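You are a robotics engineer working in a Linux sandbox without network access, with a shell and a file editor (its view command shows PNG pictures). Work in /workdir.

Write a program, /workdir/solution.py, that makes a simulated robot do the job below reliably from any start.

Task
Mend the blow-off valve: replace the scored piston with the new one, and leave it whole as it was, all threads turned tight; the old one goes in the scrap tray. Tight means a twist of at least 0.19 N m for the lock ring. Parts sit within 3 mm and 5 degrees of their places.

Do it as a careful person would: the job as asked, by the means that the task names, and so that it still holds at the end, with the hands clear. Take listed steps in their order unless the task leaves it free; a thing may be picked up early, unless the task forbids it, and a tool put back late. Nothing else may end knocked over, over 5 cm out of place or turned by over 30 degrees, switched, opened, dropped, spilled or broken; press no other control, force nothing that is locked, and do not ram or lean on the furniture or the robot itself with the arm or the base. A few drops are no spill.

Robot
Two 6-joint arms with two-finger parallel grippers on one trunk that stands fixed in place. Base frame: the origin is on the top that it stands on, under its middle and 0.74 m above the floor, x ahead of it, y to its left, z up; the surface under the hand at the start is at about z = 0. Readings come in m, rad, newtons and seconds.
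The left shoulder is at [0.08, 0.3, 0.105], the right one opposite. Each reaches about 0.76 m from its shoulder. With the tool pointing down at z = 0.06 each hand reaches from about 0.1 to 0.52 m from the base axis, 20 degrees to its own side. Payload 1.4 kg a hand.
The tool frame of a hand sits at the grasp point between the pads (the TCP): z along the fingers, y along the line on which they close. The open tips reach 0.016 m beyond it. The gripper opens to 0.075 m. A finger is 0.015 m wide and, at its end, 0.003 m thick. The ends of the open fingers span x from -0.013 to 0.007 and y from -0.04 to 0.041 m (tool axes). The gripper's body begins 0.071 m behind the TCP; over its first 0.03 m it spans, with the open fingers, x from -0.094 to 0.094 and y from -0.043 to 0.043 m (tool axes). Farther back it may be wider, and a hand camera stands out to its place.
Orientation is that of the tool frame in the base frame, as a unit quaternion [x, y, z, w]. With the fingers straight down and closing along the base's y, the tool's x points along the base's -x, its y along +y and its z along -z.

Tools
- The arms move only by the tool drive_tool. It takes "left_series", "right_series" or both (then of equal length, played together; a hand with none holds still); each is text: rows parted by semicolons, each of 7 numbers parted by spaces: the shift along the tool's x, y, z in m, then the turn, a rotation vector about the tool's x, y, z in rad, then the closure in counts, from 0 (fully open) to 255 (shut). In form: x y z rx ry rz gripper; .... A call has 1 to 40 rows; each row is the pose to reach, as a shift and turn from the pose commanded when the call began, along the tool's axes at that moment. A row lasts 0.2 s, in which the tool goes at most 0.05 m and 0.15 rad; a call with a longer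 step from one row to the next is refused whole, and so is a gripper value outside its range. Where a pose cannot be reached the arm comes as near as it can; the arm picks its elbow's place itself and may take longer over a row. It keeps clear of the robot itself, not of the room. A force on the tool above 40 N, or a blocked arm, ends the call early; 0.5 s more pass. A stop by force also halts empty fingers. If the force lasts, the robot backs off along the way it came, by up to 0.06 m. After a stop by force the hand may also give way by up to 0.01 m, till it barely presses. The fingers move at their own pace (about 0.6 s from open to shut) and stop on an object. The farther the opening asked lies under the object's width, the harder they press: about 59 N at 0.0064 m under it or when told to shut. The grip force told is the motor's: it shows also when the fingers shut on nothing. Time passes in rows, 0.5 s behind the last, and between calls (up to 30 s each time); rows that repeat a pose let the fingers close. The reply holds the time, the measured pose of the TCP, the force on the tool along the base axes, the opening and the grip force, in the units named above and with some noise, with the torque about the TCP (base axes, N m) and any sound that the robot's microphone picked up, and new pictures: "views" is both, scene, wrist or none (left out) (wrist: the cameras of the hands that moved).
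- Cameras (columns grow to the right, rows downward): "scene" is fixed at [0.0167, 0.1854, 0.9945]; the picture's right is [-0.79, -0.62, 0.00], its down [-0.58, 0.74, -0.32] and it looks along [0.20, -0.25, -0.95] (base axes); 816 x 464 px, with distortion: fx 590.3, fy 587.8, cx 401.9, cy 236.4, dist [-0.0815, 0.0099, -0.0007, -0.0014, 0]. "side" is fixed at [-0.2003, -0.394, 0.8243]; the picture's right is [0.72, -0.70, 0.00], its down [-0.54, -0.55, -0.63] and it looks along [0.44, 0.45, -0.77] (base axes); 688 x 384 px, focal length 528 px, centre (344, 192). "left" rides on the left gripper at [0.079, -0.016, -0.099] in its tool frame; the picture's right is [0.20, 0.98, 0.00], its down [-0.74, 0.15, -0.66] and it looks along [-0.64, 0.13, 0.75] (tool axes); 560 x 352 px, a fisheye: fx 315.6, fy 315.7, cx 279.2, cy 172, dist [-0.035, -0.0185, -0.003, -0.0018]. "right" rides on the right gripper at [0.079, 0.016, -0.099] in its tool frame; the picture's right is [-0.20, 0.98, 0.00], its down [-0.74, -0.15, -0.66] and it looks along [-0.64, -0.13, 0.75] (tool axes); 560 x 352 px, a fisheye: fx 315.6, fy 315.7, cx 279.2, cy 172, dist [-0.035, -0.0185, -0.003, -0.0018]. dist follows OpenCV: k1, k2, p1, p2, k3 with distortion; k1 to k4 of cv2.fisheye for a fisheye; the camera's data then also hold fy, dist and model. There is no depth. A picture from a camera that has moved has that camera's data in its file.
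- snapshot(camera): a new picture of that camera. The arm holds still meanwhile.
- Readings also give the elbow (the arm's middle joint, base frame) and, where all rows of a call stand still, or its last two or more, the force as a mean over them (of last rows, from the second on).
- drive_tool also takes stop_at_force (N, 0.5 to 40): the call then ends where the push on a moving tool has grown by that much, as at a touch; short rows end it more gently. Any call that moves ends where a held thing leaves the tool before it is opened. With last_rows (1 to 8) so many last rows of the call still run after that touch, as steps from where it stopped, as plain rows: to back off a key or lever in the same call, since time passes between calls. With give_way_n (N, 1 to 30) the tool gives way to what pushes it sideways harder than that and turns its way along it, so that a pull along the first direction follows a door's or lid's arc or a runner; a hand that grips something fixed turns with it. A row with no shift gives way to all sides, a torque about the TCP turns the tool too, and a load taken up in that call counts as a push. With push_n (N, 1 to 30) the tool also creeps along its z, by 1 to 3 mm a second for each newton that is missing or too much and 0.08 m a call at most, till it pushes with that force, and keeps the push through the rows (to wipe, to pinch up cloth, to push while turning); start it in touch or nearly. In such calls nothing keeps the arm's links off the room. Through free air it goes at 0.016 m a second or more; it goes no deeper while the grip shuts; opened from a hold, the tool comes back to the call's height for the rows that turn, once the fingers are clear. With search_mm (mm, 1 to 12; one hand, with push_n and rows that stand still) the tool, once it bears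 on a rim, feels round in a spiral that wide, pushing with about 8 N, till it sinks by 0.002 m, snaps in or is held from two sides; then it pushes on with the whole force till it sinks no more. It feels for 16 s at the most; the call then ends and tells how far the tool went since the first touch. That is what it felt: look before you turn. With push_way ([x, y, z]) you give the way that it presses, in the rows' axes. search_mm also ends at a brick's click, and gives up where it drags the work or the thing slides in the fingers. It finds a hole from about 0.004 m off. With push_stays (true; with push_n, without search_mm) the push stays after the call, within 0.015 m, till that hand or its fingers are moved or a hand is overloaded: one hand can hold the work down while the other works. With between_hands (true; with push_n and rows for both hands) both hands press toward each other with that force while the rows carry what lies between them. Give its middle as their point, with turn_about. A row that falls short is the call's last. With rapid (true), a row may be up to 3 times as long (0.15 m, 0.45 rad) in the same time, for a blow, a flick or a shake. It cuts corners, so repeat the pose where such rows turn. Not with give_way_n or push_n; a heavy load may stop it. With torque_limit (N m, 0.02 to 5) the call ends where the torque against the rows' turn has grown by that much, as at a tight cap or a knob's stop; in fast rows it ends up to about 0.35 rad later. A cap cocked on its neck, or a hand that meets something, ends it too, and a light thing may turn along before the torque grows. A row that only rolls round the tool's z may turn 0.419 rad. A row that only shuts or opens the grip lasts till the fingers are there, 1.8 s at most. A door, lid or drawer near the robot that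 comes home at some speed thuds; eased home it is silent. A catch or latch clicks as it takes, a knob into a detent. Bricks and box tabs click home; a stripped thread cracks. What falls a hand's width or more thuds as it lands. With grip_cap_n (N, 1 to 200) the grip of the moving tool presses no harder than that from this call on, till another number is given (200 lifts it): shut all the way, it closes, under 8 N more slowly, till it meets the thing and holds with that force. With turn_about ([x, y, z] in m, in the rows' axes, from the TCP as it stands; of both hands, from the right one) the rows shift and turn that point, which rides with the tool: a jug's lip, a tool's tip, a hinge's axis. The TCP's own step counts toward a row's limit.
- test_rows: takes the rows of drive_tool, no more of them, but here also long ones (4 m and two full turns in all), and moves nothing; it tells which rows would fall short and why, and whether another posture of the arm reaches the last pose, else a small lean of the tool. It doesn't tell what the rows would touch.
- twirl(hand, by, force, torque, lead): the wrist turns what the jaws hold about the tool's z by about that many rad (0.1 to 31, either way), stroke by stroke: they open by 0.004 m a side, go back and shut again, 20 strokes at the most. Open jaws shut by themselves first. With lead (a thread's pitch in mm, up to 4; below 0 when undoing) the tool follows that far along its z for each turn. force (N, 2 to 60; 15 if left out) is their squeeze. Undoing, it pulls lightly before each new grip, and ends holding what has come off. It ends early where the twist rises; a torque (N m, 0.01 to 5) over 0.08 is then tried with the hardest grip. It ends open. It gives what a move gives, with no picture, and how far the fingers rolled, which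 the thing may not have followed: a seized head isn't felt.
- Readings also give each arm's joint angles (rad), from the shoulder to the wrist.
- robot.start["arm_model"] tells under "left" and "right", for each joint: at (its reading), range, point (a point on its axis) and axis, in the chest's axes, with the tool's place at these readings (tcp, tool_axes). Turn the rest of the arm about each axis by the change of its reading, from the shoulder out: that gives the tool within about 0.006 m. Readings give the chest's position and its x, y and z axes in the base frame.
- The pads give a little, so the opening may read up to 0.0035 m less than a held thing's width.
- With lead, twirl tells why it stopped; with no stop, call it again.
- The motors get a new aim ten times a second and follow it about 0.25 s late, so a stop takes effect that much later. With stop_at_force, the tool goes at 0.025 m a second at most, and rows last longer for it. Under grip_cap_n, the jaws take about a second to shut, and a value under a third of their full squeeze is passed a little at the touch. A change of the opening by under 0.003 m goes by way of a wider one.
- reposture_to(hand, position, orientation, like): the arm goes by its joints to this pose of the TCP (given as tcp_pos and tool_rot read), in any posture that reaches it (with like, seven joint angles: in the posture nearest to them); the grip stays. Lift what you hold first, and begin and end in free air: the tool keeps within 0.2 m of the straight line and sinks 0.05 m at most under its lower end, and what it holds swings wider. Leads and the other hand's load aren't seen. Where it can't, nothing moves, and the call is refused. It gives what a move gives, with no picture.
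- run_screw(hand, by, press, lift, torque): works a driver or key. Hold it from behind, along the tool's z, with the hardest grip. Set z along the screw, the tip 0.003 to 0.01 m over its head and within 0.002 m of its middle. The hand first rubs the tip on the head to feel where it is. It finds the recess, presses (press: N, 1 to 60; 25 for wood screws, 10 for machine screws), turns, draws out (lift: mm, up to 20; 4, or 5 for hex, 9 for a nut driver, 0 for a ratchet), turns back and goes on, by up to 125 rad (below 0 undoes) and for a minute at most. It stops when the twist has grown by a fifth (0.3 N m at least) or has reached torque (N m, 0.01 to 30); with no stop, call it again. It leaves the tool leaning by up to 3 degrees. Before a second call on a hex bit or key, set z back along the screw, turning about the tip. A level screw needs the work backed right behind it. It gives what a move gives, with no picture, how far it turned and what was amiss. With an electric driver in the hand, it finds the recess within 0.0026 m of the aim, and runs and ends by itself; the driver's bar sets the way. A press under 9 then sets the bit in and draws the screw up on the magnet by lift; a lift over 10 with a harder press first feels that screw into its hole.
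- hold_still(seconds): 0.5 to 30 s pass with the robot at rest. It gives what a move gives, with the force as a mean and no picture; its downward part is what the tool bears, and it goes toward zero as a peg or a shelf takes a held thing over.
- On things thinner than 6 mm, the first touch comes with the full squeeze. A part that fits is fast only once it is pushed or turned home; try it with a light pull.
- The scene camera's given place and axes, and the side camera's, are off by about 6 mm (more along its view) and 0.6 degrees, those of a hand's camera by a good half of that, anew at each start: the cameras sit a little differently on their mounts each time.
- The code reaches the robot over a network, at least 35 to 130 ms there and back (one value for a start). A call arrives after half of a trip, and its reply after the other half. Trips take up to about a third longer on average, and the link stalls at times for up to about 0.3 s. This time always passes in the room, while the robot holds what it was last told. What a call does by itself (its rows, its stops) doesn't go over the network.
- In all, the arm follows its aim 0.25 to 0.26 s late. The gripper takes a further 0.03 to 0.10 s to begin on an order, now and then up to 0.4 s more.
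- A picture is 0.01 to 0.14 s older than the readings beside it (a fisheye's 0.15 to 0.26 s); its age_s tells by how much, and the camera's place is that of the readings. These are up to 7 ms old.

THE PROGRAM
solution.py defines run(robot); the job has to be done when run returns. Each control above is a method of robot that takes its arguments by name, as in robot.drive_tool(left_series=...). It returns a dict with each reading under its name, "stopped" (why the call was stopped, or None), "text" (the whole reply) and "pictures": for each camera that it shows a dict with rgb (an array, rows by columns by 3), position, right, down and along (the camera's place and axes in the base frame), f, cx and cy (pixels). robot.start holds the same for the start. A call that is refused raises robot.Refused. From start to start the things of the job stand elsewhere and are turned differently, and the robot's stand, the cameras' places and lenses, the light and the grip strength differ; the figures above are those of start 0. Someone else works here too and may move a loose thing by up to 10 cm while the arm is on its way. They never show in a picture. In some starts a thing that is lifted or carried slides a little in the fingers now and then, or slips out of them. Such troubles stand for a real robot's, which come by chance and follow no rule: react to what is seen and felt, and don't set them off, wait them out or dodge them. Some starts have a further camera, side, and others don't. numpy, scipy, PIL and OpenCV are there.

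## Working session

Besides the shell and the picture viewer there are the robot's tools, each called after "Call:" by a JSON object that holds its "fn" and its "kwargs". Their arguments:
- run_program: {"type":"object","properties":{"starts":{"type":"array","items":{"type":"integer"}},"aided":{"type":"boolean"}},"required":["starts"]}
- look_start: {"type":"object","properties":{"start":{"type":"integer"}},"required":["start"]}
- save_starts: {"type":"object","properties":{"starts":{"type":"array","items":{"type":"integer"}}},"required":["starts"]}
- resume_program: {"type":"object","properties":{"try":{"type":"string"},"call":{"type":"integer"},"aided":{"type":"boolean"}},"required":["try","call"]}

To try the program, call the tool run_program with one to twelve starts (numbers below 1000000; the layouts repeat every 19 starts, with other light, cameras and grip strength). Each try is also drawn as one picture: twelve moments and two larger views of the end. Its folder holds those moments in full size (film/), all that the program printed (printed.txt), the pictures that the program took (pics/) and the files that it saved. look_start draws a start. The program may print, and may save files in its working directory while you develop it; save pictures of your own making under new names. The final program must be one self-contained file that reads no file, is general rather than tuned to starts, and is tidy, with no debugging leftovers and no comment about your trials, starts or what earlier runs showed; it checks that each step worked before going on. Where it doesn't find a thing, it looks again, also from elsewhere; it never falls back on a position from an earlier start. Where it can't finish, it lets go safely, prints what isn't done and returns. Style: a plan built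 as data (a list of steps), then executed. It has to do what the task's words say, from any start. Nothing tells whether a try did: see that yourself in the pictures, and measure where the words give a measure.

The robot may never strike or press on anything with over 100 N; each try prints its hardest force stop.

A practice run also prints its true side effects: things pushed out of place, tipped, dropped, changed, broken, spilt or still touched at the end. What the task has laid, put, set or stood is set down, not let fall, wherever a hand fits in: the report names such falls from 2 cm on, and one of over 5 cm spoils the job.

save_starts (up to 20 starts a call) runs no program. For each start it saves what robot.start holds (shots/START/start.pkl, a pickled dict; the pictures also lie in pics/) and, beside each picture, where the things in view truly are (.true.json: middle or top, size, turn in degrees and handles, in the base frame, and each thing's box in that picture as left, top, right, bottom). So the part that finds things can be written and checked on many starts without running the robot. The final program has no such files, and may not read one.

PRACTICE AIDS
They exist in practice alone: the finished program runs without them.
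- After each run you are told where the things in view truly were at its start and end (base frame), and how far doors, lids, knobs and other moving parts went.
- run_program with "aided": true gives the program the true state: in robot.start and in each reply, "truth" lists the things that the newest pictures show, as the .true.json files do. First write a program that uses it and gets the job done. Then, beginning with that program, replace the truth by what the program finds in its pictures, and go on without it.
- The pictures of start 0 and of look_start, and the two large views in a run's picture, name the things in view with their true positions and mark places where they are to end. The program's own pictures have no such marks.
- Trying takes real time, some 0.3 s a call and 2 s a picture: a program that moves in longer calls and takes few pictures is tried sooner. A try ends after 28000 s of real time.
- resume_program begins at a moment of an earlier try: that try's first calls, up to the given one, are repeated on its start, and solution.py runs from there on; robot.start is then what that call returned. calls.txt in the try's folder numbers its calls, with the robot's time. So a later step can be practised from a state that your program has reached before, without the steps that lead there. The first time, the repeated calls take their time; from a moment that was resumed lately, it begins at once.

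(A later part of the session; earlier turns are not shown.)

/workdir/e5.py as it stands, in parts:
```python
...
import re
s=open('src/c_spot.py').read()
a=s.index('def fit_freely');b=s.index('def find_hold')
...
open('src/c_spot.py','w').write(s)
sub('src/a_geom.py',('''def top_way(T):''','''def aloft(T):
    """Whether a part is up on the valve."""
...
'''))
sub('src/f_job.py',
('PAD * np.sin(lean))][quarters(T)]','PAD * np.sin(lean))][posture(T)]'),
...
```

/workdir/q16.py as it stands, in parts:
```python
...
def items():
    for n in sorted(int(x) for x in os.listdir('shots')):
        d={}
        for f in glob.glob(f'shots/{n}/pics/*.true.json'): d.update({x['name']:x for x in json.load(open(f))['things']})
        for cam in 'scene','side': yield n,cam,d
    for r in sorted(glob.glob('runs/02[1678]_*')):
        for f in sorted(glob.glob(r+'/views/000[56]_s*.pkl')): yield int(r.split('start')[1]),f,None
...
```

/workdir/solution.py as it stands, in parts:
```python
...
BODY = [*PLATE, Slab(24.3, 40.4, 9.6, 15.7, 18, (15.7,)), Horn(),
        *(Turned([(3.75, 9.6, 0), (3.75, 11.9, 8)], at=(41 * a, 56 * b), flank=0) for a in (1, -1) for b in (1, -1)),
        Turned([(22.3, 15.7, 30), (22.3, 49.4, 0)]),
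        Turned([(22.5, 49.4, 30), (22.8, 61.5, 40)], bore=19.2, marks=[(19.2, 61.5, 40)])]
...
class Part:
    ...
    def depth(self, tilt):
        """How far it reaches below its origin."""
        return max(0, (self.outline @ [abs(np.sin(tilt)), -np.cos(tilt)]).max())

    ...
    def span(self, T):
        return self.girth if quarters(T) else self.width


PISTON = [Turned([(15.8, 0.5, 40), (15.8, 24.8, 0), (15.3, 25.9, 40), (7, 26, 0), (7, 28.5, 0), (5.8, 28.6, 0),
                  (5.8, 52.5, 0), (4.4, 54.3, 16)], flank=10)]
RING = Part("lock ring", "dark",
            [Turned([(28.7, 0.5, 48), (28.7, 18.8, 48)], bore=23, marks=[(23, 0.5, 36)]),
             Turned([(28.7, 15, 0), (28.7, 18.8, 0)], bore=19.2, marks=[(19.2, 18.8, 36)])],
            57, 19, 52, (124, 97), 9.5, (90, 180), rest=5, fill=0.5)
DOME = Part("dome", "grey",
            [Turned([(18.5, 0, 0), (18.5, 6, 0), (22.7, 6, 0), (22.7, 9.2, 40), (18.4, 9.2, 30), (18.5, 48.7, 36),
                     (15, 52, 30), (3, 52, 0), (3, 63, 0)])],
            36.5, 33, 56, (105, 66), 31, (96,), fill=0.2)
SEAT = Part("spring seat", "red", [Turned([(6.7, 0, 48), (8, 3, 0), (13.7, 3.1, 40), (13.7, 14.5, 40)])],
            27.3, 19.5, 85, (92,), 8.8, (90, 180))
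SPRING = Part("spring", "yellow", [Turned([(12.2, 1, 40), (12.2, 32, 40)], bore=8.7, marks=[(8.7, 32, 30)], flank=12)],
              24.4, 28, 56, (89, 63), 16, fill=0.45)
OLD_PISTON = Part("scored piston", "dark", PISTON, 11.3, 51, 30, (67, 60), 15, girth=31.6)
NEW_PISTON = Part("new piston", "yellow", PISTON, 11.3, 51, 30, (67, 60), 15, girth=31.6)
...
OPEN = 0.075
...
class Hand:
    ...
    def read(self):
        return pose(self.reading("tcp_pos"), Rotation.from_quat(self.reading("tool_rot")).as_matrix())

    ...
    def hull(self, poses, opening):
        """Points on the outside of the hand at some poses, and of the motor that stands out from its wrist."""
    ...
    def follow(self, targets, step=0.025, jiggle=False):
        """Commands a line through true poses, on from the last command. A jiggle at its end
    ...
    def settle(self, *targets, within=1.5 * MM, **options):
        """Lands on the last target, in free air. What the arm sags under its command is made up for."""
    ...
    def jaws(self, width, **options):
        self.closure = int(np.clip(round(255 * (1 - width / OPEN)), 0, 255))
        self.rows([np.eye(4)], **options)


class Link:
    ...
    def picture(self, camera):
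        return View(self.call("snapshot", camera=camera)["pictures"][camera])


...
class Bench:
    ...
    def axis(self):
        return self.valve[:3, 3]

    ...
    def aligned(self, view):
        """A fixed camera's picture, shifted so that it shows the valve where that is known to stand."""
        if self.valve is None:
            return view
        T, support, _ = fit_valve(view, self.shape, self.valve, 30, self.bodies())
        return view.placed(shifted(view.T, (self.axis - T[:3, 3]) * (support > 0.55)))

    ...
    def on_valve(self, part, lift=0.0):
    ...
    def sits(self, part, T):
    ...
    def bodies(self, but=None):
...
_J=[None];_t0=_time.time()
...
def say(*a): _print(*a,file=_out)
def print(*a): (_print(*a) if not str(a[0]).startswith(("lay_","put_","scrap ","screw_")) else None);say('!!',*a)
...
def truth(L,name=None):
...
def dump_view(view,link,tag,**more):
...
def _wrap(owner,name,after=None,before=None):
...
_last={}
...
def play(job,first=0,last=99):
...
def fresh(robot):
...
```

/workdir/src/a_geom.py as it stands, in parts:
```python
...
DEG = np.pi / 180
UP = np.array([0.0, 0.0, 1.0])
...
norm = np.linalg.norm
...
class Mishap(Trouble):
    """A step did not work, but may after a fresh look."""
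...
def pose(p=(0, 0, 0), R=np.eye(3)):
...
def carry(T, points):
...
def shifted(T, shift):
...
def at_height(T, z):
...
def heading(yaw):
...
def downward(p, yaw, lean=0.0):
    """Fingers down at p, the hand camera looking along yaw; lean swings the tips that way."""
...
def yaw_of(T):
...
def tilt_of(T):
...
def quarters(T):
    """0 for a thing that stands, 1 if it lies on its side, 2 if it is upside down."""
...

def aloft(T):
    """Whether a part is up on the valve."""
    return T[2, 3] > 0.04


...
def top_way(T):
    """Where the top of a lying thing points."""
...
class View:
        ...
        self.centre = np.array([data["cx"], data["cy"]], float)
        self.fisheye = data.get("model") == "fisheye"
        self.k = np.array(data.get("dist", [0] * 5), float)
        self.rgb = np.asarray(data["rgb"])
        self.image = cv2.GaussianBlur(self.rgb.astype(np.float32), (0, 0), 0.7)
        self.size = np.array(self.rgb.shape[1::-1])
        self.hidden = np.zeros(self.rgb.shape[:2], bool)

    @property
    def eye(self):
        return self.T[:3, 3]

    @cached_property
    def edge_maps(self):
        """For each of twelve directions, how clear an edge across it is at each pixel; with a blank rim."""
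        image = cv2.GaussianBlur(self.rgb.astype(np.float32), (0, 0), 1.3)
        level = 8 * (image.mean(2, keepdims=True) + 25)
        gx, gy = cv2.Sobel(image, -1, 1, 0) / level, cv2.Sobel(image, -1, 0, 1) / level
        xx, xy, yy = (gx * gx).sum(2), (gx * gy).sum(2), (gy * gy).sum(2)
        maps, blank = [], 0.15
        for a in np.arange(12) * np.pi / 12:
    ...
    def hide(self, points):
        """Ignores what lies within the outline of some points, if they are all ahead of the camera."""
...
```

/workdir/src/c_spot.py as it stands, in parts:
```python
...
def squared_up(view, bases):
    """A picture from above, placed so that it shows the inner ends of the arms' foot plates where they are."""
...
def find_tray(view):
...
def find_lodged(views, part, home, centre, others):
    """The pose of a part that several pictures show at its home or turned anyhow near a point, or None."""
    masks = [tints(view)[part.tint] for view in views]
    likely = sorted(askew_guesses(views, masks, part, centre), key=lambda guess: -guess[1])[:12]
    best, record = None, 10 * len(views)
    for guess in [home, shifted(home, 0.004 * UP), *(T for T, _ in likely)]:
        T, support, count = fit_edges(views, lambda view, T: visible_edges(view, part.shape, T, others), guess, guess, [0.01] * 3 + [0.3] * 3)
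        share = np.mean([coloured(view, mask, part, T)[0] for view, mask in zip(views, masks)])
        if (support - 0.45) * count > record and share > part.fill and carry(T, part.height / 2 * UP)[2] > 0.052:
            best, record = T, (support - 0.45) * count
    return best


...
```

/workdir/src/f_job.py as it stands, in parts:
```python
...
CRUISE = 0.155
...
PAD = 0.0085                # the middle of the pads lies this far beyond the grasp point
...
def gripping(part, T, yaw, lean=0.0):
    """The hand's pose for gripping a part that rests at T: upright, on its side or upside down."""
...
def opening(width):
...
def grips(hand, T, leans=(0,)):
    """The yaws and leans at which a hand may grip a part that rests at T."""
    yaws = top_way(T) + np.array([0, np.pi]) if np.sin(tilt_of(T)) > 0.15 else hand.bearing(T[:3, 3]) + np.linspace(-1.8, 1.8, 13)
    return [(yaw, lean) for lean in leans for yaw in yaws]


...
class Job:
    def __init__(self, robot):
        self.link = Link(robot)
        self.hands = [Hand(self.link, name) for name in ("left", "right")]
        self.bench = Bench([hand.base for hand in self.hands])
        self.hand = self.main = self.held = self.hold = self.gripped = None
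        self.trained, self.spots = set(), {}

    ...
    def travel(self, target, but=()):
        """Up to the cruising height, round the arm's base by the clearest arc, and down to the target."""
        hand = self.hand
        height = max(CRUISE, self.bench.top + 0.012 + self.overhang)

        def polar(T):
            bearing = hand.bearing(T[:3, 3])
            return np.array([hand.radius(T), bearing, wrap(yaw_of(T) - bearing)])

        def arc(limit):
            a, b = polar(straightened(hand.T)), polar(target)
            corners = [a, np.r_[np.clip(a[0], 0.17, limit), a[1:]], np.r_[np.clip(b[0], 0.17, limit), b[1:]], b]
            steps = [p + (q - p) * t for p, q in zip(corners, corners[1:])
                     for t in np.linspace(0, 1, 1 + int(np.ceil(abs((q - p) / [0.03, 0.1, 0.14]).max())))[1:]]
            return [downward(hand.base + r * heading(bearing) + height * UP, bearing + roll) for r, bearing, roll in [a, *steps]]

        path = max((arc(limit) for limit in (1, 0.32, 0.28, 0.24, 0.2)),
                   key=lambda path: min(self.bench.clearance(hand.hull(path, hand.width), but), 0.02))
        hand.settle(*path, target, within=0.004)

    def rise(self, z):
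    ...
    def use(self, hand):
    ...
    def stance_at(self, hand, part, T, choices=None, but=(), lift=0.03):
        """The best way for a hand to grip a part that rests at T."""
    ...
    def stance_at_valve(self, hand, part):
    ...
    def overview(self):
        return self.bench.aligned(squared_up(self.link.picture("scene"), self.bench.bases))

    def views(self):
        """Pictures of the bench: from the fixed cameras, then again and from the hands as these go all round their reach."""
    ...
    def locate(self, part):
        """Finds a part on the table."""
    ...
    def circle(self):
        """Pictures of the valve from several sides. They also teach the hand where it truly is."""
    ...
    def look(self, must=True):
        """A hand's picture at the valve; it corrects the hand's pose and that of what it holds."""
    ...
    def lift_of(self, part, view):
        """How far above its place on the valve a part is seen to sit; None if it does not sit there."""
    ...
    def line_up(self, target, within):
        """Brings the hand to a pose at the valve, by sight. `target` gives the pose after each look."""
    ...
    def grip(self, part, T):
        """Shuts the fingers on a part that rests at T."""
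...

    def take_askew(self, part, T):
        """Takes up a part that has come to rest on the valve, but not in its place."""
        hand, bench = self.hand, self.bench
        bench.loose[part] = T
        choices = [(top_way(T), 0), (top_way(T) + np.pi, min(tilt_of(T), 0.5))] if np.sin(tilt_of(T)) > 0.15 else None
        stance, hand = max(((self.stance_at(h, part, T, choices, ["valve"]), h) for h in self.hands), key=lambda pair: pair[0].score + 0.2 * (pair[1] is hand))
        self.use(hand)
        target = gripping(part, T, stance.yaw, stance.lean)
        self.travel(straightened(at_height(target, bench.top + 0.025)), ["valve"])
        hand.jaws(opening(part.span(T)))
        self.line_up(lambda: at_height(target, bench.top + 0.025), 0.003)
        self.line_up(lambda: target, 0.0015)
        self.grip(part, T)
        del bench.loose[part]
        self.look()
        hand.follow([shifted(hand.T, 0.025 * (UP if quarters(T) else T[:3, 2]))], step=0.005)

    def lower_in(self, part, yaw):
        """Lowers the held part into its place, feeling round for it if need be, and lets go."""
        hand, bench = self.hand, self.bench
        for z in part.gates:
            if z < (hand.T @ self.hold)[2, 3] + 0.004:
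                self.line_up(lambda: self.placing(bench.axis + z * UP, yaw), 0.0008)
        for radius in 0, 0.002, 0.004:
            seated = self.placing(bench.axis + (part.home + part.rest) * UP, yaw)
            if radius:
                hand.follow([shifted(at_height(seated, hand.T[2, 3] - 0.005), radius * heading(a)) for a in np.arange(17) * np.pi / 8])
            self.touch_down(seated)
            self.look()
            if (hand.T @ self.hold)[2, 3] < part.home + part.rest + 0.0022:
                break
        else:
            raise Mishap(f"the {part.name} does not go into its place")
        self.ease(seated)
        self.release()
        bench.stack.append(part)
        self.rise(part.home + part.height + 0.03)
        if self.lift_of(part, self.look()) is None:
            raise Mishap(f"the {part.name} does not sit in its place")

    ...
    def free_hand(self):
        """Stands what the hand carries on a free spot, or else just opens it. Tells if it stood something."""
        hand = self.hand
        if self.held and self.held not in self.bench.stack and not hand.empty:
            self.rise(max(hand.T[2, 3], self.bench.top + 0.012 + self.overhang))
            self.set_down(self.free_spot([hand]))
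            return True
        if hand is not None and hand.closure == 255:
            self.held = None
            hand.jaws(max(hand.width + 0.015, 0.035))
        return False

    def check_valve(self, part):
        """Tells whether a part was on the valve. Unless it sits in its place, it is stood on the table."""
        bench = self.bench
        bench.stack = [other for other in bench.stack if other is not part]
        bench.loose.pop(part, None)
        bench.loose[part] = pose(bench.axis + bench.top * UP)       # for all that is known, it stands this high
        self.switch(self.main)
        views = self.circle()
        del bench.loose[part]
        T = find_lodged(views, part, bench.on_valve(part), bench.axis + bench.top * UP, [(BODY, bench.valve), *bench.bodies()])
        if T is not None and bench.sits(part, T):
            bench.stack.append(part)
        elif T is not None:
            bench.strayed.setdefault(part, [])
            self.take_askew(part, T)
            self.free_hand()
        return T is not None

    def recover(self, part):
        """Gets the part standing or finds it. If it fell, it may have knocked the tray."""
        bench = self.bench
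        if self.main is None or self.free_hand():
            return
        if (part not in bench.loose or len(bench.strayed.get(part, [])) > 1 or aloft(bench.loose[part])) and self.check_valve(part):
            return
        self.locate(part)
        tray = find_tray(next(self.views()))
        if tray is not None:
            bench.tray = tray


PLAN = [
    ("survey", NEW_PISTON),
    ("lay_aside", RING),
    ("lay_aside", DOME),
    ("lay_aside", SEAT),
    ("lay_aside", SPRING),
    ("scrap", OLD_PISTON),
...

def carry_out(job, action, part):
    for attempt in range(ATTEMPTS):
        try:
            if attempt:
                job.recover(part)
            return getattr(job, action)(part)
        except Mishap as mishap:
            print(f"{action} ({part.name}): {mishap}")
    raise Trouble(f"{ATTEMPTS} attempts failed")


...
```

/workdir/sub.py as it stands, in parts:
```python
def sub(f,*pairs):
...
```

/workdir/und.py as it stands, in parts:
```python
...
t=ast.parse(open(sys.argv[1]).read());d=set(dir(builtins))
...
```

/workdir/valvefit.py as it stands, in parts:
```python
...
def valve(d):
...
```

```bash
cd /workdir && cat > e6.py <<'E'
from sub import sub
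s=open('src/f_job.py').read()
a=s.index('    def check_valve');b=s.index('PLAN = [')
s=s[:a]+'''    def check_valve(self, part):
        """Tells whether a part was on the valve. Unless it sits in its place, it is stood on the table."""
        bench = self.bench
        bench.stack = [other for other in bench.stack if other is not part]
        bench.loose.pop(part, None)
        home, centre, others = bench.on_valve(part), bench.axis + bench.top * UP, [(BODY, bench.valve), *bench.bodies()]
        bench.loose[part] = pose(centre)        # for all that is known, it stands this high
        self.use(self.main)
        yaw = self.stance_at_valve(self.hand, part).yaw
        self.travel(downward(bench.axis - 0.015 * heading(yaw) + self.headroom * UP, yaw), ["valve"])
        T = home if self.lift_of(part, self.look()) is not None else find_lodged(self.circle(), part, home, centre, others)
        del bench.loose[part]
        if T is not None and bench.sits(part, T):
            bench.stack.append(part)
        elif T is not None:
            bench.strayed.setdefault(part, [])
            self.take_lodged(part, T)
            self.free_hand()
        return T is not None

    def recover(self, part):
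        """Gets the part standing or finds it. If it fell, it may have knocked the tray, the seat or the spring."""
        bench = self.bench
        if self.main is not None and not self.free_hand() and part not in self.missing:
            self.missing.append(part)
        while self.missing:
            part = self.missing[0]
            fell = part not in bench.loose or aloft(bench.loose[part]) or len(bench.strayed.get(part, [])) > 1
            if not (fell and self.check_valve(part)):
                self.locate(part)
                tray = find_tray(next(self.views()))
                bench.tray = bench.tray if tray is None else tray
            knocked = [other for other in bench.stack[-1:] if fell and other in (SEAT, SPRING) and other is not part]
            self.missing = self.missing[1:] + knocked


'''+s[b:]
open('src/f_job.py','w').write(s)
sub('src/f_job.py',
('self.trained, self.spots = set(), {}','self.trained, self.spots, self.missing = set(), {}, []'),
('''        hand = self.hand
        height = max(CRUISE, self.bench.top + 0.012 + self.overhang)
''','''        hand, height = self.hand, self.headroom
'''),
('''    @property
    def overhang(self):
        """How far the held part, or else the fingertips, reach below the upright hand's grasp point."""
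        return self.hold[2, 3] + self.held.depth(self.lean) if self.held else 2 * PAD
''','''    @property
    def headroom(self):
        """The height at which the upright hand, with what it holds, passes over the valve."""
        return max(CRUISE, self.bench.top + 0.012 + (self.hold[2, 3] + self.held.depth(self.lean) if self.held else 2 * PAD))
'''),
('self.rise(max(hand.T[2, 3], self.bench.top + 0.012 + self.overhang))','self.rise(max(hand.T[2, 3], self.headroom - 0.02))'),
('''        return self.bench.aligned(squared_up(self.link.picture("scene"), self.bench.bases))
''','''        view = self.bench.aligned(squared_up(self.link.picture("scene"), self.bench.bases))
        for hand in self.hands:
            view.hide(hand.hull([hand.T], hand.width))
        return view
'''),
('''def carry_out(job, action, part):
    for attempt in range(ATTEMPTS):
        try:
            if attempt:
                job.recover(part)
''','''def carry_out(job, action, part):
    """Does a step. After a mishap it first puts back on the valve what has been knocked off."""
    for attempt in range(ATTEMPTS):
        try:
            if attempt:
                job.recover(part)
                for step in PLAN[:PLAN.index((action, part))]:
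                    if step[0] == "put_on" and step[1] not in job.bench.stack:
                        carry_out(job, *step)
'''))
s=open('src/f_job.py').read()
a=s.index('    def take_askew');b=s.index('    def lower_in')
s=s[:a]+'''    def take_lodged(self, part, T):
        """Takes up a part that has come to rest askew on the valve, with the broad side of the fingers clear of it."""
        bench = self.bench
        bench.loose[part] = T
        choices = [(top_way(T), 0), (top_way(T) + np.pi, min(tilt_of(T), 0.5))] if tipped(T) else None
        stances = {hand: self.stance_at(hand, part, T, choices, ["valve"]) for hand in self.hands}
        hand = max(self.hands, key=lambda hand: stances[hand].score + 0.3 * (hand is self.hand))
        self.use(hand)
        target = gripping(part, T, stances[hand].yaw, stances[hand].lean)
        above = at_height(target, bench.top + 0.025)
        self.travel(above, ["valve"])
        hand.jaws(opening(part.span(T)))
        self.line_up(lambda: above, 0.003)
        self.line_up(lambda: target, 0.0015)
        self.grip(part, T)
        del bench.loose[part]
        self.look()
        hand.follow([shifted(hand.T, 0.025 * (UP if quarters(T) else T[:3, 2]))], step=0.005)

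'''+s[b:]
open('src/f_job.py','w').write(s)
sub('src/f_job.py',('np.array([0, np.pi]) if np.sin(tilt_of(T)) > 0.15 else','np.array([0, np.pi]) if tipped(T) else'),
('self.rise(max(hand.T[2, 3], self.headroom - 0.02))','self.rise(max(hand.T[2, 3], self.headroom))'))
sub('src/a_geom.py',('''def aloft(T):''','''def tipped(T):
    return np.sin(tilt_of(T)) > 0.15


def aloft(T):'''))
sub('src/c_spot.py',('best, record = None, 10 * len(views)','best, record = None, 11 * len(views)'))
E
python3 e6.py; grep -n "overhang" src/*.py; cat > exp18.py <<'E'
_travel=Job.travel;_todo={};_rng=[None];_nd=[0]
def travel(job,target,but=()):
    hand,b,part=job.hand,job.bench,job.held
    out=part is not None and norm(hand.T[:2,3]-b.axis[:2])<0.008;key=(part,out)
    if _todo.get(key,0)>0 and (out or 'valve' in but) and abs(job.lean)<0.1 and not job.missing:
        _todo[key]-=1;rng=_rng[0]
        here,far=(hand.T,target) if out else (target,hand.T)
        height=rng.uniform(here[2,3]-0.004,max(job.headroom,here[2,3])) if part.shape is PISTON else here[2,3]-0.003
        way=heading(rng.uniform(0,7))
        r=0.003+RMAX.get(part,0.012)*rng.uniform()
        mid=downward((here[:3,3]+r*way)*[1,1,0]+height*UP,yaw_of(here))
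        if out: hand.settle(at_height(hand.T,height),mid)
        else: _travel(job,mid,but)
        say('DROP',part.name,'out' if out else 'in','r %.0f'%(r*1e3),'from',((hand.T@job.hold)[:3,3]-b.axis)*1e3)
        hand.closure=int(255*(1-(hand.width+0.008)/OPEN))
        try: hand.follow([shifted(mid,0.003*UP)])
        except Mishap: pass
        hand.follow([shifted(mid,0.03*UP)])
        hand.jaws(0);raise Mishap('dropped')
    return _travel(job,target,but)
RMAX={RING:0.012,DOME:0.008,SEAT:0.004,SPRING:0.007}
Job.travel=travel
_wrap(Job,'take_lodged',None,lambda j,p,T:say('-- take_lodged',p.name))
_real=find_lodged
def find_lodged(views,part,*a):
    L=_J[0].link;t=truth(L,part.name);T=None;bench=_J[0].bench
    for k,v in enumerate(views): dump_view(v,L,'askew%d'%k,part=part.name,V=bench.valve,stack=[p.name for p in bench.stack],loose={p.name:T for p,T in bench.loose.items() if p is not part})
    _last['quiet']=1;T=_real(views,part,*a);_last['quiet']=0
    say('LANDED',part.name,t and (((np.array(t['centre'])-bench.axis)*1e3).round().astype(int).tolist(),t['tilt']),'#',L.robot.n,'FOUND',None if T is None else (((carry(T,part.height/2*UP)-bench.axis)*1e3).round().astype(int).tolist(),'tilt %.0f way %.0f'%(tilt_of(T)/DEG,top_way(T)/DEG),bool(bench.sits(part,T))))
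    return T
_wrap(Job,'check_valve',lambda r,j,p:say('CHECKED',p.name,r,'in stack' if p in j.bench.stack else ''))
ATTEMPTS=10
@guarded
def run(robot):
    job=fresh(robot);play(job,0,1)
    _rng[0]=rng=np.random.default_rng(int(job.bench.axis[0]*1e7))
    _todo.update({(p,True):int(rng.uniform()<0.3) for p in (RING,DOME,SEAT,SPRING)});_todo[OLD_PISTON,True]=2
    _todo.update({(p,False):1 for p in (NEW_PISTON,RING,DOME,SEAT,SPRING)})
    for i in range(1,12):
        try: play(job,i,i+1)
        except Trouble as t:
            print('FAILED',PLAN[i][0],PLAN[i][1].name,t);return
E
sh mk.sh exp18.py; python3 und.py solution.py; python3 sm2.py
```

```text
set()
[0.17 0.08 0.  ] [ 0.15 -0.11 -0.  ] [array([ 0.3, -0.1], dtype=float32), array([0.33, 0.24], dtype=float32)] [0.16 0.2  0.  ] left
[ 0.15 -0.11 -0.  ]
[0.21 0.03 0.  ] [ 0.2  -0.16 -0.  ] [array([ 0.4 , -0.16], dtype=float32), array([0.41, 0.26], dtype=float32)] [0.15 0.14 0.  ] left
[ 0.2  -0.16 -0.  ]
```

```bash
cd /workdir; ls; cat mk.sh fin.sh; cat exp18.py; wc -l src/*.py solution.py final_v3.py; ls runs | tail -12
```

```text
D.pkl
a1.py
a2.py
a3.py
a4.py
a5.py
a6.py
a7.py
a8.py
a9.py
bundle.py
chk.py
cov.py
cov0.pkl
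cov0.txt
cov1.pkl
cov1.txt
e1.py
e2.py
e3.py
e4.py
e5.py
e6.py
errm.py
ev.py
exp.py
exp10.py
exp11.py
exp12.py
exp13.py
exp14.py
exp15.py
exp16.py
exp17.py
exp18.py
fin.sh
final_v1.py
final_v2.py
final_v3.py
finger.pkl
finger2.pkl
fingerfit.py
fingerfit2.py
geo.py
inner.py
jl.py
kin.py
lg.py
lib0.py
mc.py
mk.sh
mont.py
mv.py
ov.py
pics
pr1.py
pr2.py
q1.py
q10.pkl
q10.py
q11.py
q12.py
q12_0.txt
q12_1.txt
q13.py
q14.py
q15.py
q16.pkl
q16.py
q17.py
q18.py
q19.py
q2.py
q20.py
q21.py
q22.pkl
q22.py
q23.py
q24.pkl
q24.py
q25.pkl
q25.py
q26.py
q27.py
q28.py
q29.pkl
q29.py
q3.pkl
q3.py
q30.py
q31.py
q32.py
q32_0.txt
q32_1.txt
q33.py
q4.py
q5.py
q6.py
q7.py
q8.py
q9.py
ra.py
runs
shots
sm.py
sm2.py
solution.py
src
src_v1
src_v2
src_v3
src_v4
src_v5
src_v6
src_v7
src_v8
src_v9
start0
strokes.py
sub.py
t1.py
t2.py
t3.py
t4.py
t5.py
t6.py
t7.py
t8.py
t9.py
t_scene.py
tl.py
tl2.py
und.py
v
valvefit.py
vb.py
views.pkl
views2.pkl
vis.py
cat src/[a-z]_*.py src/dev.py ${1:-exp.py} > solution.py
cat src/[a-z]_*.py > solution.py
_travel=Job.travel;_todo={};_rng=[None];_nd=[0]
def travel(job,target,but=()):
    hand,b,part=job.hand,job.bench,job.held
    out=part is not None and norm(hand.T[:2,3]-b.axis[:2])<0.008;key=(part,out)
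    if _todo.get(key,0)>0 and (out or 'valve' in but) and abs(job.lean)<0.1 and not job.missing:
        _todo[key]-=1;rng=_rng[0]
        here,far=(hand.T,target) if out else (target,hand.T)
        height=rng.uniform(here[2,3]-0.004,max(job.headroom,here[2,3])) if part.shape is PISTON else here[2,3]-0.003
        way=heading(rng.uniform(0,7))
        r=0.003+RMAX.get(part,0.012)*rng.uniform()
        mid=downward((here[:3,3]+r*way)*[1,1,0]+height*UP,yaw_of(here))
        if out: hand.settle(at_height(hand.T,height),mid)
        else: _travel(job,mid,but)
        say('DROP',part.name,'out' if out else 'in','r %.0f'%(r*1e3),'from',((hand.T@job.hold)[:3,3]-b.axis)*1e3)
        hand.closure=int(255*(1-(hand.width+0.008)/OPEN))
        try: hand.follow([shifted(mid,0.003*UP)])
        except Mishap: pass
        hand.follow([shifted(mid,0.03*UP)])
        hand.jaws(0);raise Mishap('dropped')
    return _travel(job,target,but)
RMAX={RING:0.012,DOME:0.008,SEAT:0.004,SPRING:0.007}
Job.travel=travel
_wrap(Job,'take_lodged',None,lambda j,p,T:say('-- take_lodged',p.name))
_real=find_lodged
def find_lodged(views,part,*a):
    L=_J[0].link;t=truth(L,part.name);T=None;bench=_J[0].bench
    for k,v in enumerate(views): dump_view(v,L,'askew%d'%k,part=part.name,V=bench.valve,stack=[p.name for p in bench.stack],loose={p.name:T for p,T in bench.loose.items() if p is not part})
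    _last['quiet']=1;T=_real(views,part,*a);_last['quiet']=0
    say('LANDED',part.name,t and (((np.array(t['centre'])-bench.axis)*1e3).round().astype(int).tolist(),t['tilt']),'#',L.robot.n,'FOUND',None if T is None else (((carry(T,part.height/2*UP)-bench.axis)*1e3).round().astype(int).tolist(),'tilt %.0f way %.0f'%(tilt_of(T)/DEG,top_way(T)/DEG),bool(bench.sits(part,T))))
    return T
_wrap(Job,'check_valve',lambda r,j,p:say('CHECKED',p.name,r,'in stack' if p in j.bench.stack else ''))
ATTEMPTS=10
@guarded
def run(robot):
    job=fresh(robot);play(job,0,1)
    _rng[0]=rng=np.random.default_rng(int(job.bench.axis[0]*1e7))
    _todo.update({(p,True):int(rng.uniform()<0.3) for p in (RING,DOME,SEAT,SPRING)});_todo[OLD_PISTON,True]=2
    _todo.update({(p,False):1 for p in (NEW_PISTON,RING,DOME,SEAT,SPRING)})
    for i in range(1,12):
        try: play(job,i,i+1)
        except Trouble as t:
            print('FAILED',PLAN[i][0],PLAN[i][1].name,t);return
   212 src/a_geom.py
   192 src/b_shapes.py
    71 src/c_parts.py
   218 src/c_spot.py
   269 src/d_hand.py
    94 src/dev.py
   112 src/e_room.py
   674 src/f_job.py
  1884 solution.py
  1648 final_v3.py
  5374 total
036_start3033
036_start3034
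036_start3035
036_start3036
037_start2033
037_start2034
037_start2035
037_start2036
037_start2037
037_start2038
037_start2039
037_start2040
```

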